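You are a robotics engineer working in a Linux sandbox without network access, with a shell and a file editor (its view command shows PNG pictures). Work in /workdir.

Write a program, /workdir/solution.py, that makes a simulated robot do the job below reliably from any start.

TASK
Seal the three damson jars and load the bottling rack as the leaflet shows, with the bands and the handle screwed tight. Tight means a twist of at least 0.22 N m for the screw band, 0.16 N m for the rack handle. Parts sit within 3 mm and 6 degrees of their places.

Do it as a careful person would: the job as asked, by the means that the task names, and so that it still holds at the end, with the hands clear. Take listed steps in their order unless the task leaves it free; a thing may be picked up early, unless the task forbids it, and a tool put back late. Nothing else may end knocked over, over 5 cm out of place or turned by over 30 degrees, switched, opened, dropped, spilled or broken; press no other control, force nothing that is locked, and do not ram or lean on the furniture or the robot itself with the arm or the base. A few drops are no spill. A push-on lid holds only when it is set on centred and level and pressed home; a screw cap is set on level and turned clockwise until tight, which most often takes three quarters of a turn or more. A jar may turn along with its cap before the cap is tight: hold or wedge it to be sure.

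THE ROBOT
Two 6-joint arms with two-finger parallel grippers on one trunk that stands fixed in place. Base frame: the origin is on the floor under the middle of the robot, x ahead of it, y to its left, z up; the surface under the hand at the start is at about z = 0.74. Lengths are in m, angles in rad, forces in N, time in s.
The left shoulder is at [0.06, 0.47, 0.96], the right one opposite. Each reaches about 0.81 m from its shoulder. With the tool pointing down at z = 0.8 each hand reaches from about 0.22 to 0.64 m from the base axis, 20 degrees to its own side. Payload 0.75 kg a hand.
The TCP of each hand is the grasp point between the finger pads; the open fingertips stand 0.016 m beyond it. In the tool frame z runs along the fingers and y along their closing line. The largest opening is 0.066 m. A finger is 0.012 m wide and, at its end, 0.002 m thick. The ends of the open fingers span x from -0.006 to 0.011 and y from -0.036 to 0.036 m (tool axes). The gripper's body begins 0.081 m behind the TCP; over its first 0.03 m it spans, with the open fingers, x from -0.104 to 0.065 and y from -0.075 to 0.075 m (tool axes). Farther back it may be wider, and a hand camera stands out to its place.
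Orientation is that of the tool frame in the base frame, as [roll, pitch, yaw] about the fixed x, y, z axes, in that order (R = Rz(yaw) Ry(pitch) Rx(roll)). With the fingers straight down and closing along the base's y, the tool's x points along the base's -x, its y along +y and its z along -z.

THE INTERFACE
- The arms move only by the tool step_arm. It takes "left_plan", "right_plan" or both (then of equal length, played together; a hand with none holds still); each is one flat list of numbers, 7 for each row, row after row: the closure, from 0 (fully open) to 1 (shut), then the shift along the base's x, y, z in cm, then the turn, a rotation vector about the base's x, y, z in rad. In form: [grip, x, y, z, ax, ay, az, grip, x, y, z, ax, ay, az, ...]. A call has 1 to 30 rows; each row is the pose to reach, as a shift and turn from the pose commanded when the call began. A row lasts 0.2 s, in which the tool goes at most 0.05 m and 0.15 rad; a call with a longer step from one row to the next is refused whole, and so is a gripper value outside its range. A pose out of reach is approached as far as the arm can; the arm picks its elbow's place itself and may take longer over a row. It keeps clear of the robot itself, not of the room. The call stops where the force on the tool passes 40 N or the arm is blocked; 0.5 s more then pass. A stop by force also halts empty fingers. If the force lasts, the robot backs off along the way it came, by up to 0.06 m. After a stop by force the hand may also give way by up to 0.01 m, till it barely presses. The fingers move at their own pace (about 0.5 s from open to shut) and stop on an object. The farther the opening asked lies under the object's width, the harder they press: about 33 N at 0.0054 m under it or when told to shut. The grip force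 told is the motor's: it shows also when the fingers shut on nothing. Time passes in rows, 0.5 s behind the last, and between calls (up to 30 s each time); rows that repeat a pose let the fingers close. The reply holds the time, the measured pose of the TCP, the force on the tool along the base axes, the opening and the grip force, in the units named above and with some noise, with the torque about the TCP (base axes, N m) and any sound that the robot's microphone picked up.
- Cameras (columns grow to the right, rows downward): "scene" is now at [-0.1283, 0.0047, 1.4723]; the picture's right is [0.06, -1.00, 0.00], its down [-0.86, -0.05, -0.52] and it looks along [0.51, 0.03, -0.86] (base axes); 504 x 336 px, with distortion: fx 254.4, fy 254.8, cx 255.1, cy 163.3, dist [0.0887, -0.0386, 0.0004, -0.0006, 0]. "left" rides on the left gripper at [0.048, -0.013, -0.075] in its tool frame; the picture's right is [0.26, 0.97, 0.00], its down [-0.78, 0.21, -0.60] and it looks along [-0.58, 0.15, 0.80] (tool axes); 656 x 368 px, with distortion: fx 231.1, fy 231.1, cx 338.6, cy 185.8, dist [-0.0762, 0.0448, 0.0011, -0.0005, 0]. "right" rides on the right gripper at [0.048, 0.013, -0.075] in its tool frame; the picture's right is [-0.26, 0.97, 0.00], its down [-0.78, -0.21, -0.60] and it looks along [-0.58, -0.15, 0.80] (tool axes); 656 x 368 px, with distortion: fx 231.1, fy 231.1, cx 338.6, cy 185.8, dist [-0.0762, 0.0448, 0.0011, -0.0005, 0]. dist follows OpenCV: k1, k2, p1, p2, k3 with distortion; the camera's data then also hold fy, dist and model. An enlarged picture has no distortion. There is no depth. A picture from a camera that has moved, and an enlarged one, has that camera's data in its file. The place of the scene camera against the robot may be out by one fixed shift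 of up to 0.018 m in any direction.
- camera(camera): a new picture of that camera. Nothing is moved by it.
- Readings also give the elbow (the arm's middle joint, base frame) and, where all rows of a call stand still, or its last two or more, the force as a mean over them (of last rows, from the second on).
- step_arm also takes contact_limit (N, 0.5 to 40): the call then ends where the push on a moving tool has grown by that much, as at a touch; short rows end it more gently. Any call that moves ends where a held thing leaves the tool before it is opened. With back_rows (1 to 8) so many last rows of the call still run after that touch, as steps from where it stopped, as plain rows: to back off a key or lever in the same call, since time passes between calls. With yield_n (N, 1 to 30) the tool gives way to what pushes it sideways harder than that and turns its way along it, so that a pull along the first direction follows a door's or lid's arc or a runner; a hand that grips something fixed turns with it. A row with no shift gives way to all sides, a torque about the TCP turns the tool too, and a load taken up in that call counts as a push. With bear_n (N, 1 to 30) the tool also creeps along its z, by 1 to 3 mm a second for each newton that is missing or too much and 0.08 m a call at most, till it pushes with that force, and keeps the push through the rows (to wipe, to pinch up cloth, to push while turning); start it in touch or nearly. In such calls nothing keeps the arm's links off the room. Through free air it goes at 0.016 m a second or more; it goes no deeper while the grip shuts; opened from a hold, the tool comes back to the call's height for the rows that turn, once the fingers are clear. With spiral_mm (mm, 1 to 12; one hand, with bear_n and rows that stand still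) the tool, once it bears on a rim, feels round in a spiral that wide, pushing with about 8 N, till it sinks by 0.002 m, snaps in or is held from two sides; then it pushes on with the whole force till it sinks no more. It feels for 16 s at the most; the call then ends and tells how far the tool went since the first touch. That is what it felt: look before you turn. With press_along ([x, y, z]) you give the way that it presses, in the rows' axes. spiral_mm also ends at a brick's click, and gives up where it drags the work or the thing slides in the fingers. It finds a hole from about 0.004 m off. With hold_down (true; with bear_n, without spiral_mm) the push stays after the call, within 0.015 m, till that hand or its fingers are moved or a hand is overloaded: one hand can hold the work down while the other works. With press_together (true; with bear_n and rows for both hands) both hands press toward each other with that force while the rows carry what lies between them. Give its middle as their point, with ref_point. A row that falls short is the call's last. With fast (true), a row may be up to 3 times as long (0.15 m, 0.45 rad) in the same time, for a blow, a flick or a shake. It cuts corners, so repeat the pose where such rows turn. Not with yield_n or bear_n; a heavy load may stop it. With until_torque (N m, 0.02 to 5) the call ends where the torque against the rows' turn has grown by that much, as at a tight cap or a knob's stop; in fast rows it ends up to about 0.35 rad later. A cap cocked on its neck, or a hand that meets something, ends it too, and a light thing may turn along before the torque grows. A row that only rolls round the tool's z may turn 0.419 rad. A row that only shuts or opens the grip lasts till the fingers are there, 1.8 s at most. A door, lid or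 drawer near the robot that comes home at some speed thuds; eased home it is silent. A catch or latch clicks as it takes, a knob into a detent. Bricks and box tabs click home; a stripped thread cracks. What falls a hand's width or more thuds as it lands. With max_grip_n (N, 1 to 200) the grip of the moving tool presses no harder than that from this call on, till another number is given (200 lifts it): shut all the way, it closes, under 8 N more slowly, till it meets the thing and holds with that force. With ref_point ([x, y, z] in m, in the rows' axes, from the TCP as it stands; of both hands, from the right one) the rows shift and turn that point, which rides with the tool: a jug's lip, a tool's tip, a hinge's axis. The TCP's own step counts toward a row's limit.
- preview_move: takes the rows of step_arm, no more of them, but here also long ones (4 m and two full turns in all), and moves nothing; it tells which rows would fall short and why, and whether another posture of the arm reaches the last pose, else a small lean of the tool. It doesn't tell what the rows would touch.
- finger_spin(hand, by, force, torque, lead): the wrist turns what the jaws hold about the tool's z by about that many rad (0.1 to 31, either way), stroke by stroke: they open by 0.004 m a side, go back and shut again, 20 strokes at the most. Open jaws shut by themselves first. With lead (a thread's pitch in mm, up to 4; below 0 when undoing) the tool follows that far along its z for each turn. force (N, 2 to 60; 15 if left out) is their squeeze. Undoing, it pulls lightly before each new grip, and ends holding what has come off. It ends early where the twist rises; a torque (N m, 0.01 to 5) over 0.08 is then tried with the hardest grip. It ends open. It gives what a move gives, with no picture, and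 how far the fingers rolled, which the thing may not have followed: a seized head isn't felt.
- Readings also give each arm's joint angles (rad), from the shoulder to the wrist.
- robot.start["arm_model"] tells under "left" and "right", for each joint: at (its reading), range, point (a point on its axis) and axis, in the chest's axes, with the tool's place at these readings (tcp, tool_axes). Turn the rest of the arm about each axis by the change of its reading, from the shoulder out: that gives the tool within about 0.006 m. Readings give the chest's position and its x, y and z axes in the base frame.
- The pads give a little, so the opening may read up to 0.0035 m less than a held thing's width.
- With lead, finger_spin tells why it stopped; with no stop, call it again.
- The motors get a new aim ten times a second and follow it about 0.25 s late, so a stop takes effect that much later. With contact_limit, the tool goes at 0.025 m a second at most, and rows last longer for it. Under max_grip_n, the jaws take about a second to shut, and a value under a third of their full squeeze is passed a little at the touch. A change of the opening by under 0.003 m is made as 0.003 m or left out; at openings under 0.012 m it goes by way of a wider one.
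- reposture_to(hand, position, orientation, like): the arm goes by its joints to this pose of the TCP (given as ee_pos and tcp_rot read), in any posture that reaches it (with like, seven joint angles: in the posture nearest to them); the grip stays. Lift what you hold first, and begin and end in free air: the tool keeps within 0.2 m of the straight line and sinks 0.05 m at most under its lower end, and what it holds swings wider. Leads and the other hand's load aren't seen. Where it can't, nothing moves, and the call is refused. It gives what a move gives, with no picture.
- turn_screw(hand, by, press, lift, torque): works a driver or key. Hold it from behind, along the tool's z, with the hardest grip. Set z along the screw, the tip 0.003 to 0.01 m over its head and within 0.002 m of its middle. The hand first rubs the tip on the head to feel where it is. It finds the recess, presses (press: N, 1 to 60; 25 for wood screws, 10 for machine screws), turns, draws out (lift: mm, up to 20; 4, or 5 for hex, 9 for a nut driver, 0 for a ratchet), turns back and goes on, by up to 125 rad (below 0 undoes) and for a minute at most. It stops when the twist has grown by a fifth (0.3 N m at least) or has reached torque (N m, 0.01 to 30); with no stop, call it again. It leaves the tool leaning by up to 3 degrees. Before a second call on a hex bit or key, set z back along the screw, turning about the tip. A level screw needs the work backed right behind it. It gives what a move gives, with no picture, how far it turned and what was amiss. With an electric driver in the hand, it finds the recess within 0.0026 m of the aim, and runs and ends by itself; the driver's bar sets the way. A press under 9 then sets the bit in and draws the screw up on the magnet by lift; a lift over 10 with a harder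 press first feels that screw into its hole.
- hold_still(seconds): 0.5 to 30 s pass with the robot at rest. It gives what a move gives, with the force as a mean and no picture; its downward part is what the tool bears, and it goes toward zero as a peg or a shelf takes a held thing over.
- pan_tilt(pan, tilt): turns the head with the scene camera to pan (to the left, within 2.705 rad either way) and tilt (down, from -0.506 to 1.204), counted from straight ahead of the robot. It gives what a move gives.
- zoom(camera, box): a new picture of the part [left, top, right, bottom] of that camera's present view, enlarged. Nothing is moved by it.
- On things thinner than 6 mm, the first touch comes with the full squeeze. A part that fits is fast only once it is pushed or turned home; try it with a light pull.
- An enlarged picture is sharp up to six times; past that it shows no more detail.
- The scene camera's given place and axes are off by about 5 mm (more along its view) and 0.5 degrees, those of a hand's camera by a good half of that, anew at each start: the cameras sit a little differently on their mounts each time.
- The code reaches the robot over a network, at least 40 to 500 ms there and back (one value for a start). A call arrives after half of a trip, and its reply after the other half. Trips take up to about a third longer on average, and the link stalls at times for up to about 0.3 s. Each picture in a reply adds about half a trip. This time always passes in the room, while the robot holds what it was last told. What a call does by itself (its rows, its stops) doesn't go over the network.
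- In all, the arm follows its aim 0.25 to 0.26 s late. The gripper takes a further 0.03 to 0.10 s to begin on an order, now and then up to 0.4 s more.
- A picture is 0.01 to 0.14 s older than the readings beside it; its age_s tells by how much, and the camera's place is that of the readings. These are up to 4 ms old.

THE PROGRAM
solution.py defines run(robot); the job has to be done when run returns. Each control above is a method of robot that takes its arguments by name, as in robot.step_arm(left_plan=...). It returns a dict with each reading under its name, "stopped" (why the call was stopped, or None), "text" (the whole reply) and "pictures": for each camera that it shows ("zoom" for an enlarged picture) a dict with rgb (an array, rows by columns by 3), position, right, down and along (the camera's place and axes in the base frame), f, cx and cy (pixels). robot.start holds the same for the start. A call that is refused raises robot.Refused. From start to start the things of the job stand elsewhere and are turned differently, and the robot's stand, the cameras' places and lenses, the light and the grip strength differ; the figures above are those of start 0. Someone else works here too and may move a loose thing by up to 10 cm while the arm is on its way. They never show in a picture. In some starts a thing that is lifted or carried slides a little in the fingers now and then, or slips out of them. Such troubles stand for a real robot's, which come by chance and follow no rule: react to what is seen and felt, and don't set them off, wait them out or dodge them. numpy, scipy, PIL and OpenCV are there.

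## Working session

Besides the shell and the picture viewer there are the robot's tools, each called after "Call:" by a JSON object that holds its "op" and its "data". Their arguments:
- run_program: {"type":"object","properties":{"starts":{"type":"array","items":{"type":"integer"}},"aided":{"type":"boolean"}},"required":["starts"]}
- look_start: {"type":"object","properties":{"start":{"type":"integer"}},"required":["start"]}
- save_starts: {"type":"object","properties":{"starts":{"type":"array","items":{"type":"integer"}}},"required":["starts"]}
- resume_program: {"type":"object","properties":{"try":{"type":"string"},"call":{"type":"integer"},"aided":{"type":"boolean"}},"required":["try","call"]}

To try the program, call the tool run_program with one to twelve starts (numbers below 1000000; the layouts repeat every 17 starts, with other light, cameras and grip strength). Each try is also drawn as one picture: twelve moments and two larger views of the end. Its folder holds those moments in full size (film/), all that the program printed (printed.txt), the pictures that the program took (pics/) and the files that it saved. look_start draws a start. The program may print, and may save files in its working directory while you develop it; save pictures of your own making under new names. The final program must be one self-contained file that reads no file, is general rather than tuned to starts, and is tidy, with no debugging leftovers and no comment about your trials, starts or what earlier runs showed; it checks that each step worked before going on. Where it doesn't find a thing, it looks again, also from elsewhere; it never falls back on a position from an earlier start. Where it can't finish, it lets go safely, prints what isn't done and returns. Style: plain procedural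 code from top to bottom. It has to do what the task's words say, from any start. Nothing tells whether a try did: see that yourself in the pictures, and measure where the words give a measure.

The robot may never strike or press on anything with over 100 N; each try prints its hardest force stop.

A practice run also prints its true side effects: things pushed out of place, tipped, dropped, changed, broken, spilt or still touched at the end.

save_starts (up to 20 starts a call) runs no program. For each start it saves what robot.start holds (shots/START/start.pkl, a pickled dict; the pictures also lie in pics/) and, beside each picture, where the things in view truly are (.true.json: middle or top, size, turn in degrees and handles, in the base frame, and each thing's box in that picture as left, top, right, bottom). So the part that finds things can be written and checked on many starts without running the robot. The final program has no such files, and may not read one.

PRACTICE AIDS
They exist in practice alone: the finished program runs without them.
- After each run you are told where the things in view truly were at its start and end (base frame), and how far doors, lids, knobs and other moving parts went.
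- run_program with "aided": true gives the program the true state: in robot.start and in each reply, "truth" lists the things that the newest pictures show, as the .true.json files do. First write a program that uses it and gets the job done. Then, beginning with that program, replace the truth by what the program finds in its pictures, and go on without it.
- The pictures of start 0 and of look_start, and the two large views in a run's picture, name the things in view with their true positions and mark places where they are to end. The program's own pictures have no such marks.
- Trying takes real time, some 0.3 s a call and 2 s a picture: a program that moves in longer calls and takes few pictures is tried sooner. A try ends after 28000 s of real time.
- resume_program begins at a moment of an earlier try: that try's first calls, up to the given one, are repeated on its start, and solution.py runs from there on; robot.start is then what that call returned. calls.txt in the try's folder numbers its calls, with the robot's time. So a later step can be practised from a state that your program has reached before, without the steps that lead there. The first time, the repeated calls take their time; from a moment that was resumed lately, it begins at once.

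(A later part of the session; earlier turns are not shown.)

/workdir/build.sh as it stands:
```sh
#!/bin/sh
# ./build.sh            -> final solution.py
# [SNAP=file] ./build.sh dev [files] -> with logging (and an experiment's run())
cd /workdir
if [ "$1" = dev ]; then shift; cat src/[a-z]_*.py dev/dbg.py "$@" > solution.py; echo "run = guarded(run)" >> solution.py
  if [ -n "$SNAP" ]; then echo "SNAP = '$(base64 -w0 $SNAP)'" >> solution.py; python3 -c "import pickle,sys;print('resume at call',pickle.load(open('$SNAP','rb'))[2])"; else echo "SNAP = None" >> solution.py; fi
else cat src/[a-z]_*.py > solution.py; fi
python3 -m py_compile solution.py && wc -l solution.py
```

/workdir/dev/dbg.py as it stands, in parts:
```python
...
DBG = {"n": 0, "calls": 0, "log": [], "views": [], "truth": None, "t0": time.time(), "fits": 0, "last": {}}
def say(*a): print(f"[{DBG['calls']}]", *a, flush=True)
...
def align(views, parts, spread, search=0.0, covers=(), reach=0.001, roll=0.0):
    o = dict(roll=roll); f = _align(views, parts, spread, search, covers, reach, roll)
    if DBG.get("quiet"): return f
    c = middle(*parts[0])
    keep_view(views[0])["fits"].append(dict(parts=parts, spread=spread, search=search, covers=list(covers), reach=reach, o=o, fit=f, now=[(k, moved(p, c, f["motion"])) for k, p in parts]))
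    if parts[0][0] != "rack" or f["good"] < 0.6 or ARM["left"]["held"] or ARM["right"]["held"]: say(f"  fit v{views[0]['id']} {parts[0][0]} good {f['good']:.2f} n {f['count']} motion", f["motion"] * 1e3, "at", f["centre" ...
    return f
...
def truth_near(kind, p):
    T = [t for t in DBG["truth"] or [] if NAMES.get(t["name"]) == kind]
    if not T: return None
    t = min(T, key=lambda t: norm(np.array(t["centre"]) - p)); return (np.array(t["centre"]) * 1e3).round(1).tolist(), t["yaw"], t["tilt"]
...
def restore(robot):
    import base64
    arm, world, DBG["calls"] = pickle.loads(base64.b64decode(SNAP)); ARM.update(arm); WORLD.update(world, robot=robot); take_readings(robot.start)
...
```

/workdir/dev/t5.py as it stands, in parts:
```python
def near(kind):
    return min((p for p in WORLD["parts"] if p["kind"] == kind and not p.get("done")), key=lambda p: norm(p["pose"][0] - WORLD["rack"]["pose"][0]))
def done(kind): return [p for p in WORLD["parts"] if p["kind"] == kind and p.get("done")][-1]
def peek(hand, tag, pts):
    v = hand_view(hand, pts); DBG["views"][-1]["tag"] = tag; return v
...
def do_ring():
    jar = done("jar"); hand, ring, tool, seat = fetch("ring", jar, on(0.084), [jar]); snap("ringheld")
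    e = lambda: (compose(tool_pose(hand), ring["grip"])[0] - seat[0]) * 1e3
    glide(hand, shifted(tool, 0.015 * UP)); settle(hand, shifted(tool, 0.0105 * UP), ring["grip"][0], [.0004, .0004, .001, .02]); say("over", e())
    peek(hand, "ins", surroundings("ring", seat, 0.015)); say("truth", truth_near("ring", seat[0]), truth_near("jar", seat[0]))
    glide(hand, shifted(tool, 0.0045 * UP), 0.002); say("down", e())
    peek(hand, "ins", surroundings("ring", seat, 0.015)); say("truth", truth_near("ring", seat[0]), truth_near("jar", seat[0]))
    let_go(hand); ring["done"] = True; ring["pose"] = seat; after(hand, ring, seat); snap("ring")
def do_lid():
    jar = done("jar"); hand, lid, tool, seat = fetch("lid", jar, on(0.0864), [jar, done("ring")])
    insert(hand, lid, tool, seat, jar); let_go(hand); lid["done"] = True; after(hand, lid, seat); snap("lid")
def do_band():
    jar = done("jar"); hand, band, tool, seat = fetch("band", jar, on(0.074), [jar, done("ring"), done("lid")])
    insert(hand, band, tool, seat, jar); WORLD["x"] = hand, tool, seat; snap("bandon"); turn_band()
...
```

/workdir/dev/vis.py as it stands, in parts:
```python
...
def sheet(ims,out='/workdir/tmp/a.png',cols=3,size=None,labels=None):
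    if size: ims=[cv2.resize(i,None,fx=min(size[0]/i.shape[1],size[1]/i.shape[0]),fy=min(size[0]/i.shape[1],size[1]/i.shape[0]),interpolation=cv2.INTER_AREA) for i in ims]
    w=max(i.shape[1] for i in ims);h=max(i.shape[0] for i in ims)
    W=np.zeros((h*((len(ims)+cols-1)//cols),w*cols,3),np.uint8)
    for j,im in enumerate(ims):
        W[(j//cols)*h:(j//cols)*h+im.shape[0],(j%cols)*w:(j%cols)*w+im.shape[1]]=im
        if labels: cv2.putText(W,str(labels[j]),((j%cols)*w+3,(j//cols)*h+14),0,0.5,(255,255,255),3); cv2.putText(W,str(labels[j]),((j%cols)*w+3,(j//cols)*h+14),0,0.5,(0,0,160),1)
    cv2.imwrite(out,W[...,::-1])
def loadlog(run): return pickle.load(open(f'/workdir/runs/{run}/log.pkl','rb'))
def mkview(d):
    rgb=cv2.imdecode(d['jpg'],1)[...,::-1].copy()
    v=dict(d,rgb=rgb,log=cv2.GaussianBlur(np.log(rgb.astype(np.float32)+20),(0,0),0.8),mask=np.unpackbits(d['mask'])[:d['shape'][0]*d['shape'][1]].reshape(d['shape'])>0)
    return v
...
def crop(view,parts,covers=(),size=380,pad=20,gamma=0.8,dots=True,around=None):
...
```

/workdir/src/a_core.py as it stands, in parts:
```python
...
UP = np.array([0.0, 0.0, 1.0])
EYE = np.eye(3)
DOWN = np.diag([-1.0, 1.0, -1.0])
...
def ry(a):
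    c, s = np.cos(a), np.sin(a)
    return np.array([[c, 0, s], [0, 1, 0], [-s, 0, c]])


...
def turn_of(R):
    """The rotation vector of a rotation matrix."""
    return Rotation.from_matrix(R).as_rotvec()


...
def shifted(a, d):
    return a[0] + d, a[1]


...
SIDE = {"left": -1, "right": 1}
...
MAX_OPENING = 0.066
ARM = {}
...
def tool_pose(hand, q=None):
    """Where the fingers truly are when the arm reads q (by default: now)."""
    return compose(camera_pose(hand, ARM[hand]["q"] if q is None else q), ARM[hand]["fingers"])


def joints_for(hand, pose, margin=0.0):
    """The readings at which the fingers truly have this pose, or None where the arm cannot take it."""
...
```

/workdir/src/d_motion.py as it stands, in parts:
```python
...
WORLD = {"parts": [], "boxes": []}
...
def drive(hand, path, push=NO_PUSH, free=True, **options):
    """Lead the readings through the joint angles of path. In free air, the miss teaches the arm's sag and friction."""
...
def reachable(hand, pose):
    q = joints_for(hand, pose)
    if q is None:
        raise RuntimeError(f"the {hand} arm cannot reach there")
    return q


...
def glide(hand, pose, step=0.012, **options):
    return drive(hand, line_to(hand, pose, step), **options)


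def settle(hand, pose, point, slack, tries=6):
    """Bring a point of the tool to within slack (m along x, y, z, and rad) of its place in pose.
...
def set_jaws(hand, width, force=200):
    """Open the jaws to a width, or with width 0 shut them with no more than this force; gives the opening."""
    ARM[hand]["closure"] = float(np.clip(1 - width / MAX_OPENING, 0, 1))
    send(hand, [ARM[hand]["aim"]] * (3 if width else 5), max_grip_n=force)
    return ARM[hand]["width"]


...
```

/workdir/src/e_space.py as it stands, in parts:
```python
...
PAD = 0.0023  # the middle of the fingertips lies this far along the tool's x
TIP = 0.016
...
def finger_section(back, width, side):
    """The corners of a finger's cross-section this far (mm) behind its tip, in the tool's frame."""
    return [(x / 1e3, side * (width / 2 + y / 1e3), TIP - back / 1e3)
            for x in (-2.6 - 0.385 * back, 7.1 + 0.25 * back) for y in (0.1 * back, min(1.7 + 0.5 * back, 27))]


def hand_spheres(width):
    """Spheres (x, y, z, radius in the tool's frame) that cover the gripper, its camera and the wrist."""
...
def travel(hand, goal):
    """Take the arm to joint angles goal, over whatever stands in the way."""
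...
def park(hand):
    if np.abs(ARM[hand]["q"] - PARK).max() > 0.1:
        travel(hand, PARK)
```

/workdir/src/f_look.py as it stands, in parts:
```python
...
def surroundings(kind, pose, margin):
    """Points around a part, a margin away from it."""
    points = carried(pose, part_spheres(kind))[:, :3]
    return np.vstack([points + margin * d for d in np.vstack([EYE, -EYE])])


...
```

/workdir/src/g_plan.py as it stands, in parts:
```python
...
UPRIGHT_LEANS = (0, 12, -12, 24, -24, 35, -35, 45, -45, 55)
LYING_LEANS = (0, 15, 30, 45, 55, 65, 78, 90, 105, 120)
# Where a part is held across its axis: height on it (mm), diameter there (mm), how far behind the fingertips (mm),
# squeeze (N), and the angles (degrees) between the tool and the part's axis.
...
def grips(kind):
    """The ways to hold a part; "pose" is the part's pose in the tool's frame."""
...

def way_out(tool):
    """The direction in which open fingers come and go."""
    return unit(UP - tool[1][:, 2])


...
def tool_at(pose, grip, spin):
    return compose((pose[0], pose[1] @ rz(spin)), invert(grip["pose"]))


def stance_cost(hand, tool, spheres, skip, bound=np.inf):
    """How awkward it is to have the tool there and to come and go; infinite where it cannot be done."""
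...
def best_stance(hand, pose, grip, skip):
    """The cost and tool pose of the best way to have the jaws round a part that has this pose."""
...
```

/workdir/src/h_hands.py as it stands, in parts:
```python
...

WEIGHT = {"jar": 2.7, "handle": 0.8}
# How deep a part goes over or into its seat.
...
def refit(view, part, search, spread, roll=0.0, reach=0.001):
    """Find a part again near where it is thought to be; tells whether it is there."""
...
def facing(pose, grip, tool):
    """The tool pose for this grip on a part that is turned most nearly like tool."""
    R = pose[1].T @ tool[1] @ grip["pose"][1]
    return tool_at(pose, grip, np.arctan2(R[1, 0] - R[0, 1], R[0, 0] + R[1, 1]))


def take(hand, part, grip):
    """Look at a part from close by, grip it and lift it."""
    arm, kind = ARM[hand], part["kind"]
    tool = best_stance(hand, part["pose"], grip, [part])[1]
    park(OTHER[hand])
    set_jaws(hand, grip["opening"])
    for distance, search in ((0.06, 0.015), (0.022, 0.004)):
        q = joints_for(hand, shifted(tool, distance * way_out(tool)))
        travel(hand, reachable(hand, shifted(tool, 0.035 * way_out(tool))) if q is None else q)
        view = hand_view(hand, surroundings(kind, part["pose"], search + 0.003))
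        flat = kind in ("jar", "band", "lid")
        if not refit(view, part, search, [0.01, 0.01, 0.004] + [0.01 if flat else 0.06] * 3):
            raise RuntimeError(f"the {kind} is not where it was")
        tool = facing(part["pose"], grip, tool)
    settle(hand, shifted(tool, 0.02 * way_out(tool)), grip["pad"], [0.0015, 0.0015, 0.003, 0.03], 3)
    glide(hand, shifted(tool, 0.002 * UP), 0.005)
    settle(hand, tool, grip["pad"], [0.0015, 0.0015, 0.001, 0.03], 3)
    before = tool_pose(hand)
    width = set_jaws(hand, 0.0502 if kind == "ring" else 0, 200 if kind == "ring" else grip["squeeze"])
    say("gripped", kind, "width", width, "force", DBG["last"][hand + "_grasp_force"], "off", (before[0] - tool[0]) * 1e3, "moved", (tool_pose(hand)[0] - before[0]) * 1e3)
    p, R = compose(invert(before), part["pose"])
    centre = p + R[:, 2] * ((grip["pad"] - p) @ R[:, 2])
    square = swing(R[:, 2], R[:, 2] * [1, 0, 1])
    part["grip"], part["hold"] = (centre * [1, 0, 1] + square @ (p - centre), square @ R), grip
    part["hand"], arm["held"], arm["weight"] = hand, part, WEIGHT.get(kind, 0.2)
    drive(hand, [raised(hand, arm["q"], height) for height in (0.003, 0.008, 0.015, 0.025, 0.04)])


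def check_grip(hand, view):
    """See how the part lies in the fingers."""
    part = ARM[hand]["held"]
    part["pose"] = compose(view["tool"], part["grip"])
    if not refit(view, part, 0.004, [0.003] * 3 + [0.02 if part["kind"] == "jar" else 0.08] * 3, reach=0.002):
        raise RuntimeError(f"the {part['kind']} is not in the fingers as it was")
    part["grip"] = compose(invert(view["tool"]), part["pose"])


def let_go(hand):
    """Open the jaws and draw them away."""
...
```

Call:
{"op": "run_program", "data": {"starts": [35,42], "aided": true}}

```text
start 35: the program ran to its end; ended at 150 s after 56 calls; force stops 0; side effects: damson jar2 is still touched; picture: runs/014_start35/film.png
truly, at the start (base frame, m): bottling rack middle [0.444, -0.022, 0.757], turned -94.0 degrees; damson jar middle [0.405, 0.176, 0.786], turned -22.0 degrees; rubber ring middle [0.461, -0.271, 0.759], turned -80.0 degrees; glass lid middle [0.365, -0.521, 0.745], turned 113.0 degrees; damson jar middle [0.618, -0.049, 0.786], turned 34.0 degrees; rubber ring middle [0.475, -0.355, 0.759], turned -81.0 degrees; glass lid middle [0.32, -0.217, 0.745], turned 130.0 degrees; damson jar middle [0.504, 0.227, 0.786], turned -133.0 degrees; rubber ring middle [0.491, -0.437, 0.759], turned -77.0 degrees; glass lid middle [0.326, -0.366, 0.745], turned 92.0 degrees; bottling thermometer middle [0.374, -0.378, 0.752], turned -57.0 degrees; screw band middle [0.301, 0.446, 0.751], turned -70.0 degrees; screw band middle [0.374, 0.282, 0.751], turned 77.0 degrees; screw band middle [0.606, 0.241, 0.751], turned 137.0 degrees; rack handle middle [0.57, -0.43, 0.756], turned 35.0 degrees; ring rest middle [0.475, -0.355, 0.749], turned -80.0 degrees
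truly, at the end (base frame, m): bottling rack middle [0.444, -0.022, 0.757], turned -94.0 degrees; damson jar middle [0.405, 0.176, 0.786], turned -22.0 degrees; rubber ring middle [0.461, -0.271, 0.759], turned -80.0 degrees; glass lid middle [0.365, -0.521, 0.745], turned 113.0 degrees; damson jar middle [0.388, -0.043, 0.843], turned 120.0 degrees; rubber ring middle [0.475, -0.355, 0.759], turned -81.0 degrees; glass lid middle [0.32, -0.217, 0.745], turned 130.0 degrees; damson jar middle [0.504, 0.227, 0.786], turned -133.0 degrees; rubber ring middle [0.491, -0.437, 0.759], turned -77.0 degrees; glass lid middle [0.326, -0.366, 0.745], turned 92.0 degrees; bottling thermometer middle [0.374, -0.378, 0.752], turned -57.0 degrees; screw band middle [0.301, 0.446, 0.751], turned -70.0 degrees; screw band middle [0.374, 0.282, 0.751], turned 77.0 degrees; screw band middle [0.606, 0.241, 0.751], turned 137.0 degrees; rack handle middle [0.57, -0.43, 0.756], turned 35.0 degrees; peg block middle [0.575, -0.287, 0.775], turned -80.0 degrees
[22]   solve [0.5 0.5 0.6 0.5 0.2 0.3 0.5] [444.1 -15.1 740. ]
[39]   solve [0.5 0.5 0.6 0.5 0.2 0.4 0.5 0.3 0.3 0.4 0.2 0.4 0.5 0.3] [440.8 -16.1 740. ]
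[41] snap cal
[41] PLAN jar right 35.0 1.35
[44]   fit v14 jar good 0.56 n 721 motion [ 1.   1.2  0.2  8.  -6.2  0. ] at [615.8 -41.9 786.2]
[46]   fit v15 jar good 0.60 n 724 motion [-0.2  0.3  0.6  5.4 -1.8  0. ] at [615.5 -41.5 786.8]
[52] gripped jar width 0.0518 force 32.9 off [ 0.1 -0.   0.9] moved [0.2 0.2 0.3]
[56]   fit v16 jar good 0.36 n 565 motion [ 0.2 -0.6 -5.4 -2.6 -1.7 -0. ] at [383.6 -37.3 839.2]
Traceback (most recent call last):
  File "solution.py", line 1177, in run
    try: f(robot)
         ~^^^^^^^
  File "solution.py", line 1258, in run
    setup(robot); do_jar(); do_ring(); do_lid(); do_band()
                  ~~~~~~^^
  File "solution.py", line 1226, in do_jar
    hand, jar, tool, seat = fetch("jar", rack, lambda: (rack["pose"][0] + rack["pose"][1] @ CUPS[cup] + 0.004 * UP, EYE), [rack])
                            ~~~~~^^^^^^^^^^^^^^^^^^^^^^^^^^^^^^^^^^^^^^^^^^^^^^^^^^^^^^^^^^^^^^^^^^^^^^^^^^^^^^^^^^^^^^^^^^^^^^^^
  File "solution.py", line 1193, in fetch
    look_over(hand, tool, base, kind); say("width", ARM[hand]["width"], "grip", part["grip"][0] * 1e3, part["grip"][1][:, 2] * 1e3)
    ~~~~~~~~~^^^^^^^^^^^^^^^^^^^^^^^^
  File "solution.py", line 1111, in look_over
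    check_grip(hand, view)
    ~~~~~~~~~~^^^^^^^^^^^^
  File "solution.py", line 1081, in check_grip
    raise RuntimeError(f"the {part['kind']} is not in the fingers as it was")
RuntimeError: the jar is not in the fingers as it was

[56] real time 158 cpu 12 pictures 17

start 42: the program ran to its end; ended at 215 s after 84 calls; force stops 0; side effects: none; picture: runs/014_start42/film.png
truly, at the start (base frame, m): bottling rack middle [0.373, -0.029, 0.757], turned -96.0 degrees; damson jar middle [0.578, 0.202, 0.786], turned 71.0 degrees; rubber ring middle [0.509, -0.22, 0.759], turned -90.0 degrees; glass lid middle [0.386, -0.336, 0.745], turned 178.0 degrees; damson jar middle [0.371, 0.208, 0.786], turned -15.0 degrees; rubber ring middle [0.509, -0.305, 0.759], turned -90.0 degrees; glass lid middle [0.284, -0.206, 0.745], turned -162.0 degrees; damson jar middle [0.644, 0.058, 0.786], turned 86.0 degrees; rubber ring middle [0.51, -0.39, 0.759], turned -90.0 degrees; glass lid middle [0.705, -0.368, 0.745], turned -108.0 degrees; bottling thermometer middle [0.382, -0.315, 0.758], turned 20.0 degrees; screw band middle [0.337, 0.332, 0.751], turned 166.0 degrees; screw band middle [0.516, 0.328, 0.751], turned -114.0 degrees; screw band middle [0.48, 0.23, 0.751], turned -50.0 degrees; rack handle middle [0.535, 0.087, 0.756], turned -109.0 degrees; ring rest middle [0.509, -0.305, 0.749], turned -90.0 degrees
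truly, at the end (base frame, m): bottling rack middle [0.373, -0.029, 0.757], turned -96.0 degrees; damson jar middle [0.578, 0.202, 0.786], turned 71.0 degrees; rubber ring middle [0.51, -0.219, 0.759], turned -90.0 degrees; glass lid middle [0.386, -0.336, 0.745], turned 178.0 degrees; damson jar middle [0.336, -0.083, 0.79], turned -76.0 degrees; rubber ring middle [0.509, -0.305, 0.759], turned -90.0 degrees; glass lid middle [0.284, -0.206, 0.745], turned -162.0 degrees; damson jar middle [0.644, 0.058, 0.786], turned 86.0 degrees; rubber ring middle [0.51, -0.39, 0.759], turned -90.0 degrees; glass lid middle [0.705, -0.368, 0.745], turned -108.0 degrees; bottling thermometer middle [0.382, -0.315, 0.758], turned 20.0 degrees; screw band middle [0.337, 0.332, 0.751], turned 166.0 degrees; screw band middle [0.516, 0.328, 0.751], turned -114.0 degrees; screw band middle [0.48, 0.23, 0.751], turned -50.0 degrees; rack handle middle [0.535, 0.087, 0.756], turned -109.0 degrees; ring rest middle [0.509, -0.305, 0.749], turned -90.0 degrees
2]   solve [0.5 0.6 0.4 0.2 0.6 0.6 0.3 2.3 0.6 0.3 0.5 0.3 0.8 0.5] [375.7 -27.8 740. ]
[44] snap cal
[44] PLAN jar left 12.0 0.5
[47]   fit v14 jar good 0.50 n 582 motion [-0.1 -0.7  1.  -5.6  7.  -0. ] at [373.6 208.5 787. ]
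[49]   fit v15 jar good 0.47 n 628 motion [-0.3  0.1  0.5  1.3  0.  -0. ] at [373.2 208.7 787.5]
[52] gripped jar width 0.0513 force 33.0 off [-0.1 -0.6 -0.2] moved [0.3 0.3 0.2]
[55]   fit v16 jar good 0.56 n 482 motion [ 0.5  0.2 -0.4 -5.2 -7.4  0. ] at [338.9 -80.5 841.8]
[55]   fit v16 rack good 0.84 n 438 motion [ 0.5  0.5  0.1  2.9 -5.4  1.1] at [376.2 -27.2 757.1]
[55] width 0.0512 grip [17.9  0.7 86.6] [-201.    -3.8 -979.6]
[65] insert (0, 0) [-0.9  0.4 19.8] [ 0.7 -0.5 20.8] [ 1.5 -2.5  1.2] pushed [ 1.7 -2.4  1.1]
[66] truth ([336.0, -83.0, 791.0], -76.0, 1) ([336.0, -83.0, 791.0], -76.0, 1)
[70]   fit v18 jar good 0.53 n 548 motion [-0.4  0.3 -1.1 14.1 -0.8  0.9] at [339.1 -82.4 789.9]
[70] after [ 1.4 -0.9  0.2] [  -5.3   -6.7 1000. ] ([336.0, -83.0, 790.0], -76.0, 0) ([336.0, -83.0, 790.0], -76.0, 0)
[70] snap jar
[70] PLAN ring right 0.0 0.68
[75]   fit v19 ring good 1.00 n 239 motion [ 0.6  2.   0.2 12.3  1.3  0.2] at [ 512.3 -216.7  759.2]
[77]   fit v20 ring good 1.00 n 344 motion [-0.   0.2 -0.  -4.5  3.1  0.4] at [ 512.2 -216.5  759.2]
[81] gripped ring width 0.0503 force 0.7 off [-0.6  0.6 -0.6] moved [ 0.3 -0.3  0.3]
[84]   fit v21 ring good 0.03 n 225 motion [ -3.3  -3.5  -1.3  18.3 -13.    0.1] at [356.3 -55.1 868.5]
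Traceback (most recent call last):
  File "solution.py", line 1177, in run
    try: f(robot)
         ~^^^^^^^
  File "solution.py", line 1258, in run
    setup(robot); do_jar(); do_ring(); do_lid(); do_band()
                            ~~~~~~~^^
  File "solution.py", line 1231, in do_ring
    jar = done("jar"); hand, ring, tool, seat = fetch("ring", jar, on(0.084), [jar]); snap("ringheld")
                                                ~~~~~^^^^^^^^^^^^^^^^^^^^^^^^^^^^^^^
  File "solution.py", line 1193, in fetch
    look_over(hand, tool, base, kind); say("width", ARM[hand]["width"], "grip", part["grip"][0] * 1e3, part["grip"][1][:, 2] * 1e3)
    ~~~~~~~~~^^^^^^^^^^^^^^^^^^^^^^^^
  File "solution.py", line 1111, in look_over
    check_grip(hand, view)
    ~~~~~~~~~~^^^^^^^^^^^^
  File "solution.py", line 1081, in check_grip
    raise RuntimeError(f"the {part['kind']} is not in the fingers as it was")
RuntimeError: the ring is not in the fingers as it was

[84] real time 232 cpu 13 pictures 22
```

```bash
cd /workdir && python3 - <<'E'
exec(open('dev/vis.py').read())
L=loadlog('014_start35'); d=L['views'][16]; f=d['fits'][0]; v=mkview(d)
ims=[crop(v,f['parts'],[],520,dots=False),crop(v,f['parts'],[],520),crop(v,f['now'],[],520)]
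sheet(ims,cols=3)
print([ (t['centre'],t['tilt']) for t in d['truth'] if 'jar' in t['name']])
for s in (0,0.002,0.004):
  g=align([v],f['parts'],f['spread'],s,f['covers'],0.001); print(g['good'],g['motion']*1e3)
E
cat > dev/t7.py <<'E'
def run(robot):
    restore(robot); ring = near("ring"); hand = "right"; grip = grips("ring")[0]; tool = best_stance(hand, ring["pose"], grip, [ring])[1]
    park("left"); travel(hand, reachable(hand, shifted(tool, 0.025 * UP))); v = peek(hand, "x", surroundings("ring", ring["pose"], 0.01)); refit(v, ring, 0.005, [.01, .01, .004] + [.06] * 3)
    tool = facing(ring["pose"], grip, tool)
    for w in (0.049, 0.047, 0.044, 0.040):
        settle(hand, shifted(tool, 0.015 * UP), grip["pad"], [.001, .001, .003, .03], 3); glide(hand, shifted(tool, 0.002 * UP), 0.005); settle(hand, tool, grip["pad"], [.001, .001, .001, .03], 3)
        say("ask", w, set_jaws(hand, w), DBG["last"]["right_grasp_force"]); peek(hand, "grip", surroundings("ring", ring["pose"], 0.01))
        glide(hand, shifted(tool, 0.012 * UP), 0.003); peek(hand, "lift", surroundings("ring", ring["pose"], 0.016)); say(truth_near("ring", tool[0]), ARM[hand]["width"], DBG["last"].get("right_grasp_force"))
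        glide(hand, shifted(tool, 0.001 * UP), 0.003); set_jaws(hand, 0.066); glide(hand, shifted(tool, 0.02 * UP), 0.005)
        v = peek(hand, "x", surroundings("ring", ring["pose"], 0.01)); refit(v, ring, 0.005, [.01, .01, .004] + [.06] * 3); tool = facing(ring["pose"], grip, tool)
E
SNAP=runs/014_start42/snap_jar.pkl ./build.sh dev dev/t5.py dev/t7.py
```

```text
[([0.405, 0.176, 0.786], 0), ([0.388, -0.043, 0.843], 1), ([0.504, 0.227, 0.786], 0)]
0.42223255094359896 [ 0.17 -0.36 -0.33 -6.7   1.77  0.11]
0.4025563977045171 [ 0.06 -0.31 -0.49 -6.63 -3.57  0.06]
0.35860622547791066 [ 0.24 -0.67 -5.39 -3.08 -2.91 -0.03]
resume at call 70
1270 solution.py
```

Call:
{"op": "resume_program", "data": {"try": "014_start42", "call": 70, "aided": true}}

```text
start 42: the program ran to its end; ended at 272 s after 53 calls; force stops 0; side effects: none; picture: runs/015_start42/film.png
truly, at the start (base frame, m): bottling rack middle [0.373, -0.029, 0.757], turned -96.0 degrees; damson jar middle [0.578, 0.202, 0.786], turned 71.0 degrees; rubber ring middle [0.509, -0.22, 0.759], turned -90.0 degrees; glass lid middle [0.386, -0.336, 0.745], turned 178.0 degrees; damson jar middle [0.371, 0.208, 0.786], turned -15.0 degrees; rubber ring middle [0.509, -0.305, 0.759], turned -90.0 degrees; glass lid middle [0.284, -0.206, 0.745], turned -162.0 degrees; damson jar middle [0.644, 0.058, 0.786], turned 86.0 degrees; rubber ring middle [0.51, -0.39, 0.759], turned -90.0 degrees; glass lid middle [0.705, -0.368, 0.745], turned -108.0 degrees; bottling thermometer middle [0.382, -0.315, 0.758], turned 20.0 degrees; screw band middle [0.337, 0.332, 0.751], turned 166.0 degrees; screw band middle [0.516, 0.328, 0.751], turned -114.0 degrees; screw band middle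 [0.48, 0.23, 0.751], turned -50.0 degrees; rack handle middle [0.535, 0.087, 0.756], turned -109.0 degrees; ring rest middle [0.509, -0.305, 0.749], turned -90.0 degrees
truly, at the end (base frame, m): bottling rack middle [0.373, -0.029, 0.757], turned -96.0 degrees; damson jar middle [0.578, 0.202, 0.786], turned 71.0 degrees; rubber ring middle [0.514, -0.219, 0.759], turned -85.0 degrees; glass lid middle [0.386, -0.336, 0.745], turned 178.0 degrees; damson jar middle [0.336, -0.083, 0.79], turned -76.0 degrees; rubber ring middle [0.51, -0.304, 0.759], turned -90.0 degrees; glass lid middle [0.284, -0.206, 0.745], turned -162.0 degrees; damson jar middle [0.644, 0.058, 0.786], turned 86.0 degrees; rubber ring middle [0.51, -0.389, 0.759], turned -90.0 degrees; glass lid middle [0.705, -0.368, 0.745], turned -108.0 degrees; bottling thermometer middle [0.382, -0.315, 0.758], turned 20.0 degrees; screw band middle [0.337, 0.332, 0.751], turned 166.0 degrees; screw band middle [0.516, 0.328, 0.751], turned -114.0 degrees; screw band middle [0.48, 0.23, 0.751], turned -50.0 degrees; rack handle middle [0.535, 0.087, 0.756], turned -109.0 degrees; peg block middle [0.585, -0.25, 0.775], turned -90.0 degrees
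[74]   fit v0 ring good 1.00 n 310 motion [0.3 1.9 0.5 7.4 2.9 0.3] at [ 512.  -216.8  759.5]
[79] ask 0.049 0.0492 0.2
[82] ([509.0, -219.0, 759.0], -88.0, 0) 0.049 None
[86]   fit v3 ring good 1.00 n 311 motion [ 3.3  0.5 -0.2 -0.9  1.6  0.4] at [ 515.3 -216.3  759.3]
[92] ask 0.047 0.0474 1.4
[95] ([512.0, -220.0, 759.0], -87.0, 0) 0.047 None
[99]   fit v6 ring good 1.00 n 315 motion [ 0.3 -1.   0.  -0.  -1.2  0.3] at [ 515.6 -217.3  759.3]
[104] ask 0.044 0.0442 0.9
[107] ([514.0, -219.0, 759.0], -86.0, 0) 0.044 None
[111]   fit v9 ring good 1.00 n 313 motion [1.6 0.8 0.  0.6 0.8 0.3] at [ 517.2 -216.5  759.4]
[116] ask 0.04 0.0388 0.6
[119] ([513.0, -219.0, 759.0], -85.0, 0) 0.0384 None
[123]   fit v12 ring good 1.00 n 313 motion [ 0.1  0.3  0.  -1.7 -1.   0.3] at [ 517.3 -216.2  759.4]
[123] real time 273 cpu 1 pictures 13
```

View /workdir/tmp/a.png

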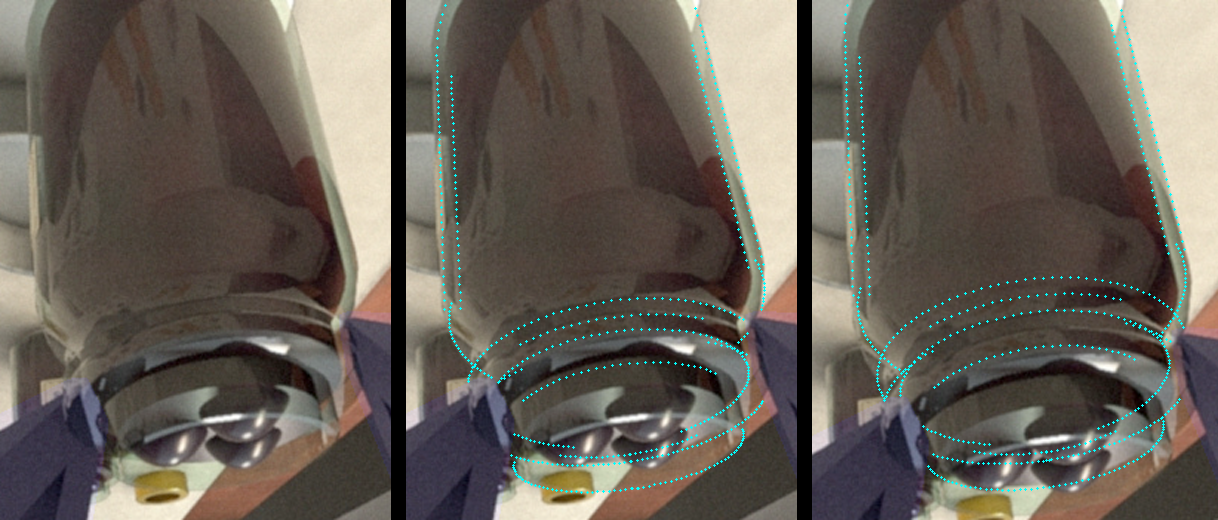

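```bash
cd /workdir && python3 - <<'E'
exec(open('dev/vis.py').read())
L=loadlog('015_start42')
sheet([mkview(L['views'][i])['rgb'] for i in (1,2,7,8,10,11)],cols=3,size=(480,280))
E
```

```text
(no output)
```

View /workdir/tmp/a.png

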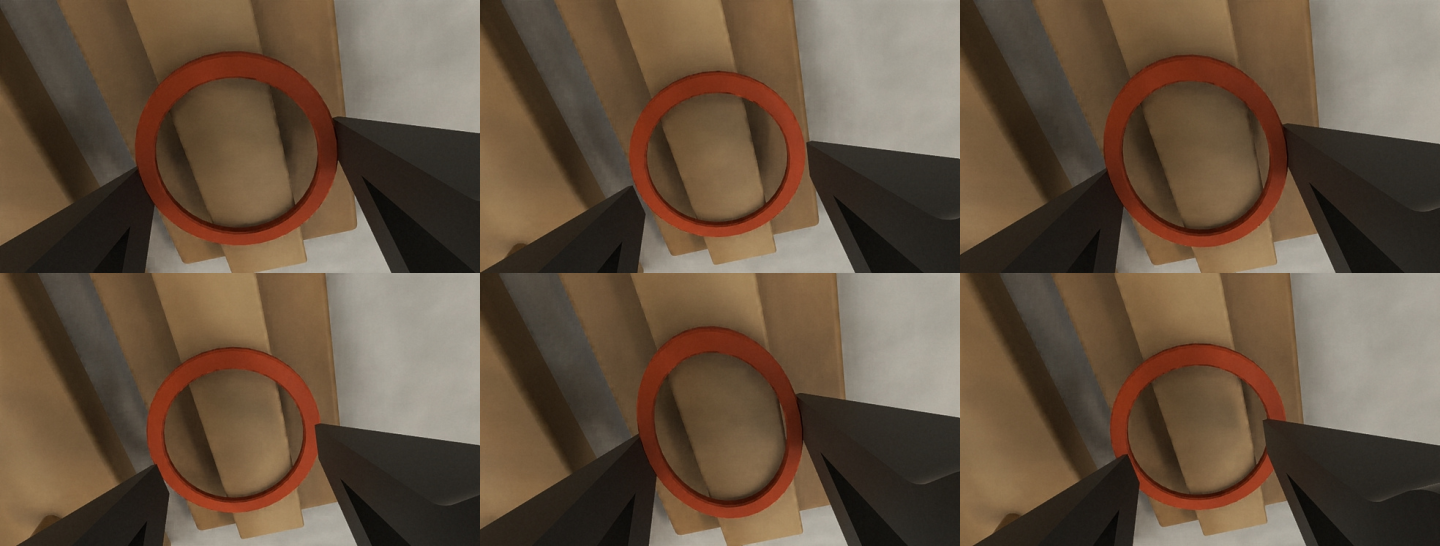

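```bash
cd /workdir
python3 - <<'E'
s=open('src/g_plan.py').read()
a=s.index("# Where a part is held"); b=s.index("def way_out")
s=s[:a]+'''# Where a part is held: height on it (mm), width there (mm), how far off its axis (mm), how far behind the fingertips
# (mm), and the angles (degrees) between the tool and the part's axis.
HOLDS = {
    "jar": [(79, 53, 0, 7, UPRIGHT_LEANS)],
    "ring": [(1.2, 5, 23.5, 2.4, UPRIGHT_LEANS), (1.2, 5, -23.5, 2.4, UPRIGHT_LEANS)],
    "lid": [(5, 52, 0, 4.2, UPRIGHT_LEANS)],
    "band": [(15, 60, 0, 8, UPRIGHT_LEANS)],
    "handle": [(117, 34, 0, 7, LYING_LEANS + tuple(-a for a in LYING_LEANS[1:]))],
    "thermometer": [(91.5, 42, 0, 7, LYING_LEANS + tuple(-a for a in LYING_LEANS[1:])),
                    (66, 5, 0, 5, (110, 120, 130, 140, -110, -120, -130, -140))],
}


def pad_point(up, below):
    """The middle of the finger's face where it stands this far above its lowest corner, up being a tool direction."""
    rim = np.array([finger_section(back, 0, 1)[corner] for back, corner in ((40, 0), (0, 0), (0, 2), (40, 2))])
    heights = rim @ up - (rim @ up).min() - below
    cuts = [a + (b - a) * p / (p - q) for a, b, p, q in zip(rim, rim[1:], heights, heights[1:]) if p * q < 0]
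    return np.mean(cuts, axis=0) * [1, 0, 1]


def grips(kind):
    """The ways to hold a part; "pose" is the part's pose in the tool's frame."""
    found = []
    for height, width, aside, back, leans in HOLDS[kind]:
        for lean in np.radians(leans):
            R = (ry(-lean) @ DOWN).T
            pad = np.array([PAD - 0.07e-3 * back, 0, TIP - back / 1e3])
            if kind in ("ring", "lid"):
                pad = pad_point(R[:, 2], back / 1e3)
            found.append({"pose": (pad - R @ [0, aside / 1e3, height / 1e3], R), "pad": pad, "lean": lean,
                          "width": width / 1e3, "opening": min(MAX_OPENING, (width + (9 if aside else 16)) / 1e3)})
    return found


'''+s[b:]
open('src/g_plan.py','w').write(s)
s=open('src/h_hands.py').read()
s=s.replace('''set_jaws(hand, 0.0502 if kind == "ring" else 0, 200 if kind == "ring" else grip["squeeze"])''','set_jaws(hand, 0, SQUEEZE.get(kind, 200))')
s=s.replace('''WEIGHT = {''','''SQUEEZE = {"ring": 12, "lid": 20, "thermometer": 20}
WEIGHT = {''')
s=s.replace('''(centre * [1, 0, 1] + square @ (p - centre), square @ R), grip''','''(centre * [1, 0, 1] + grip["pose"][0] * [0, 1, 0] + square @ (p - centre), square @ R), grip''')
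s=s.replace('''    if not refit(view, part, 0.004, [0.003] * 3 + [0.02 if part["kind"] == "jar" else 0.08] * 3, reach=0.002):''','''    if part["kind"] == "jar":
        refit(view, part, 0.0, [0.001] * 3 + [0.02] * 3)
    elif not refit(view, part, 0.004, [0.003] * 3 + [0.08] * 3, reach=0.002):''')
open('src/h_hands.py','w').write(s)
s=open('dev/t5.py').read()
s=s.replace('''    glide(hand, shifted(tool, 0.0045 * UP), 0.002); say("down", e())
    peek(hand, "ins", surroundings("ring", seat, 0.015)); say("truth", truth_near("ring", seat[0]), truth_near("jar", seat[0]))
''','')
s=s.replace("shifted(tool, 0.0105 * UP)","shifted(tool, 0.0098 * UP)")
open('dev/t5.py','w').write(s)
E
cat > dev/t7.py <<'E'
def run(robot):
    restore(robot); do_ring(); do_lid(); do_band()
E
SNAP=runs/014_start42/snap_jar.pkl ./build.sh dev dev/t5.py dev/t7.py
```

```text
resume at call 70
1272 solution.py
```

Call:
{"op": "resume_program", "data": {"try": "014_start42", "call": 70, "aided": true}}

```text
start 42: the program ran to its end; ended at 321 s after 75 calls; force stops 0; side effects: none; picture: runs/016_start42/film.png
truly, at the start (base frame, m): bottling rack middle [0.373, -0.029, 0.757], turned -96.0 degrees; damson jar middle [0.578, 0.202, 0.786], turned 71.0 degrees; rubber ring middle [0.509, -0.22, 0.759], turned -90.0 degrees; glass lid middle [0.386, -0.336, 0.745], turned 178.0 degrees; damson jar middle [0.371, 0.208, 0.786], turned -15.0 degrees; rubber ring middle [0.509, -0.305, 0.759], turned -90.0 degrees; glass lid middle [0.284, -0.206, 0.745], turned -162.0 degrees; damson jar middle [0.644, 0.058, 0.786], turned 86.0 degrees; rubber ring middle [0.51, -0.39, 0.759], turned -90.0 degrees; glass lid middle [0.705, -0.368, 0.745], turned -108.0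 degrees; bottling thermometer middle [0.382, -0.315, 0.758], turned 20.0 degrees; screw band middle [0.337, 0.332, 0.751], turned 166.0 degrees; screw band middle [0.516, 0.328, 0.751], turned -114.0 degrees; screw band middle [0.48, 0.23, 0.751], turned -50.0 degrees; rack handle middle [0.535, 0.087, 0.756], turned -109.0 degrees; ring rest middle [0.509, -0.305, 0.749], turned -90.0 degrees
truly, at the end (base frame, m): bottling rack middle [0.373, -0.029, 0.757], turned -96.0 degrees; damson jar middle [0.578, 0.202, 0.786], turned 71.0 degrees; rubber ring middle [0.335, -0.082, 0.829], turned -121.0 degrees; glass lid middle [0.386, -0.336, 0.745], turned 178.0 degrees; damson jar middle [0.335, -0.082, 0.79], turned -79.0 degrees; rubber ring middle [0.509, -0.305, 0.759], turned -90.0 degrees; glass lid middle [0.334, -0.081, 0.836], turned -151.0 degrees; damson jar middle [0.644, 0.058, 0.786], turned 86.0 degrees; rubber ring middle [0.51, -0.39, 0.759], turned -90.0 degrees; glass lid middle [0.705, -0.368, 0.745], turned -108.0 degrees; bottling thermometer middle [0.382, -0.315, 0.758], turned 20.0 degrees; screw band middle [0.337, 0.332, 0.751], turned 166.0 degrees; screw band middle [0.516, 0.328, 0.751], turned -114.0 degrees; screw band middle [0.335, -0.082, 0.836], turned -159.0 degrees; rack handle middle [0.535, 0.087, 0.756], turned -109.0 degrees; ring rest middle [0.509, -0.305, 0.749], turned -90.0 degrees
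3.0, 790.0], -76.0, 0)
[92]   fit v4 ring good 0.83 n 226 motion [ -0.7   0.5   0.9 -16.2  10.2   0. ] at [339.8 -81.3 830.5]
[92] after [-0.7  0.4  0.9] [ 10.2  16.2 999.8] ([336.0, -83.0, 829.0], -118.0, 0) ([336.0, -83.0, 790.0], -76.0, 0)
[92] snap ring
[92] PLAN lid right 0.0 0.19
[95]   fit v5 lid good 0.97 n 199 motion [ 1.9  2.   1.4  3.8  2.7 -0. ] at [ 288.6 -202.7  746.4]
[97]   fit v6 lid good 0.98 n 272 motion [ 0.1  0.2 -0.1 -1.2  5.   0. ] at [ 288.7 -202.5  746.3]
[100] gripped lid width 0.0509 force 19.4 off [-1.3 -0.6 -0.1] moved [0.3 0.  0.1]
[103]   fit v7 lid good 0.93 n 151 motion [-0.2 -0.2 -0.2  2.6 -7.2  0.1] at [358.  -52.7 869.1]
[103]   fit v7 jar good 0.63 n 62 motion [-0.9  0.1 -0.1 -1.5  0.3 -0.1] at [339.5 -81.6 790.3]
[103] width 0.0508 grip [ 0.9 -0.  16.9] [    7.1     4.9 -1000. ]
[113] insert (0, 0) [ 0.2 -0.1  8.1] [0.1 0.1 0.8] [0.5 0.6 0.8] pushed [0.5 0.6 0.8]
[114] truth ([337.0, -83.0, 836.0], -150.0, 0) ([336.0, -83.0, 790.0], -76.0, 0)
[118]   fit v9 lid good 0.92 n 166 motion [  0.1  -0.4   0.  -17.7  12.4  -0. ] at [340.5 -81.5 836.5]
[118] after [0.9 0.1 1.2] [  9.5  15.4 999.8] ([337.0, -83.0, 836.0], -150.0, 0) ([336.0, -83.0, 790.0], -76.0, 0)
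[118] snap lid
[118] PLAN band left 12.0 0.52
[122]   fit v10 band good 0.74 n 284 motion [  0.3  -0.5  -1.6 -11.7   9.7   0. ] at [483.  230.7 749.4]
[124]   fit v11 band good 0.74 n 377 motion [-0.1 -0.1  1.3 -1.6  4.5 -0. ] at [482.9 230.6 750.6]
[128] gripped band width 0.0579 force 32.9 off [-0.2  0.7  0.5] moved [0.2 0.  0.2]
[131]   fit v12 band good 0.71 n 253 motion [  0.3   0.5  -0.2  -5.2 -12.6   0.9] at [340.1 -80.6 880.8]
[131]   fit v12 jar good 0.50 n 149 motion [ 1.3 -1.9 -0.1 -4.6 -0.4 -0.3] at [340.8 -83.4 790.2]
[131] width 0.0579 grip [ 5.   0.6 23.3] [-197.6   -8.2 -980.2]
[136] insert (0, 0) [-0.1  0.2 21. ] [ 0.   0.8 12.3] [-0.2 -1.4  5.7] pushed [-0.3 -1.1  5.7]
[137] truth ([337.0, -84.0, 837.0], -118.0, 1) ([336.0, -84.0, 791.0], -74.0, 1)
[137] snap bandon
[139] turn 0 [-1.6  2.2  4.9] lag [13.  -3.7 -2.8] -0.03 ([336.0, -82.0, 836.0], -138.0, 0) (-77.0, 0) -96.0
[141] turn 1 [-1.6  2.1  4.7] lag [13.7 -4.9 -5.3] 0.06 ([336.0, -82.0, 836.0], -158.0, 0) (-78.0, 0) -96.0
[141] end of stroke
[145]   fit v16 band good 0.70 n 234 motion [-1.5 -0.  -0.8  1.2  4.1  0.6] at [337.8 -81.9 833.5]
[145] after [-3.2  2.1  3.9] [  0.2 -16.  999.9] ([335.0, -82.0, 836.0], -159.0, 0) ([335.0, -82.0, 790.0], -79.0, 0)
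[145] real time 223 cpu 5 pictures 17
```

```bash
cd /workdir && head -16 runs/016_start42/printed.txt && cat >> src/g_plan.py <<'E'


def best_stroke(hand, pose, grip, skip):
    """Tool poses, a step apart, along the longest clockwise turn of a part that this grip can make."""
    spheres, run, best = hand_spheres(grip["opening"]), [], []
    tools = [tool_at(pose, grip, -i * STROKE_STEP) for i in range(round(2 * np.pi / STROKE_STEP))]
    free = [stance_cost(hand, tool, spheres, skip, 3.0) < np.inf for tool in tools]
    for tool, usable in zip(2 * tools, 2 * free):
        if not usable or run and np.abs(joints_for(hand, tool) - joints_for(hand, run[-1])).max() > 3 * STROKE_STEP:
            run = []
        run = run + [tool] if usable else []
        best = max(best, run, key=len)
    return best
E
sed -i 's/^LYING_LEANS = /STROKE_STEP = np.pi \/ 24\nLYING_LEANS = /' src/g_plan.py
cat > dev/t7.py <<'E'
def run(robot):
    restore(robot); hand, tool, seat = WORLD["x"]; band = ARM[hand]["held"]; jar = done("jar"); skip = [band, jar, done("ring"), done("lid")]
    let_go(hand); band["pose"] = (band["pose"][0], EYE); park(hand)
    for h in SIDE: say(h, [(round(np.degrees(g["lean"])), len(best_stroke(h, band["pose"], g, skip))) for g in grips("band")])
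    hand = "right"; grip = grips("band")[0]; total = 0
    for s in range(3):
        tools = best_stroke(hand, band["pose"], grip, skip)
        travel(hand, reachable(hand, shifted(tools[0], 0.03 * UP)))
        v = peek(hand, "x", surroundings("band", band["pose"], 0.01)); refit(v, band, 0.005, [.003] * 3 + [.02] * 3); band["pose"] = (band["pose"][0], EYE)
        tools = best_stroke(hand, band["pose"], grip, skip)
        settle(hand, shifted(tools[0], 0.02 * UP), grip["pad"], [.001, .001, .003, .02], 3); glide(hand, tools[0], 0.005); settle(hand, tools[0], grip["pad"], [.001, .001, .001, .01], 3); set_jaws(hand, 0)
        for i in range(4, len(tools), 4):
            z = tool_pose(hand)[0][2] - tools[0][0][2]; P = 8.
            r = drive(hand, [reachable(hand, shifted(t, z * UP)) for t in tools[i - 3:i + 1]], push=np.r_[0, 0, -P, 0, 0, 0], free=False); now = tool_pose(hand)
            T = r["truth"]; y = lambda k: truth_near(k, seat[0])
            say(s, i, "off", (now[0] - tools[i][0]) * 1e3, "lag", turn_of(now[1] @ tools[i][1].T) * 1e3, "M", r[hand + "_wrist_torque"][2], "band", y("band")[0][2], y("band")[1], "jar", y("jar")[1], "rack", y("rack")[1])
            if r[hand + "_wrist_torque"][2] > 0.6: return
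        drive(hand, [ARM[hand]["q"]], free=False); set_jaws(hand, 0.066); glide(hand, shifted(tool_pose(hand), 0.03 * UP))
E
SNAP=runs/016_start42/snap_bandon.pkl ./build.sh dev dev/t5.py dev/t7.py
```

```text
[70] PLAN ring right 0.0 1.4
[75]   fit v0 ring good 1.00 n 215 motion [ 0.7  2.3  0.4 15.6  7.4  0.3] at [ 512.4 -216.4  759.4]
[77]   fit v1 ring good 1.00 n 256 motion [ 0.2 -0.2  0.3 -5.  -0.3  0.6] at [ 512.6 -216.6  759.7]
[81] gripped ring width 0.0048 force 13.8 off [-0.  -0.7 -0.4] moved [0.5 0.8 0.3]
[84]   fit v2 ring good 0.85 n 114 motion [ -0.4  -0.5  -1.   14.3 -27.2   0. ] at [358.7 -52.5 865.8]
[84]   fit v2 jar good 0.51 n 385 motion [ 1.1  0.4  0.4 -1.7 -2.9 -0.2] at [340.4 -81.7 790.4]
[84] width 0.0048 grip [  1.8 -23.5  15.3] [  29.4   16.2 -999.4]
[84] snap ringheld
[87] over [ 0.   0.1 10.7]
[88] truth ([337.0, -83.0, 840.0], -118.0, 2) ([336.0, -83.0, 790.0], -76.0, 0)
[92]   fit v4 ring good 0.83 n 226 motion [ -0.7   0.5   0.9 -16.2  10.2   0. ] at [339.8 -81.3 830.5]
[92] after [-0.7  0.4  0.9] [ 10.2  16.2 999.8] ([336.0, -83.0, 829.0], -118.0, 0) ([336.0, -83.0, 790.0], -76.0, 0)
[92] snap ring
[92] PLAN lid right 0.0 0.19
[95]   fit v5 lid good 0.97 n 199 motion [ 1.9  2.   1.4  3.8  2.7 -0. ] at [ 288.6 -202.7  746.4]
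[97]   fit v6 lid good 0.98 n 272 motion [ 0.1  0.2 -0.1 -1.2  5.   0. ] at [ 288.7 -202.5  746.3]
resume at call 137
1302 solution.py
```

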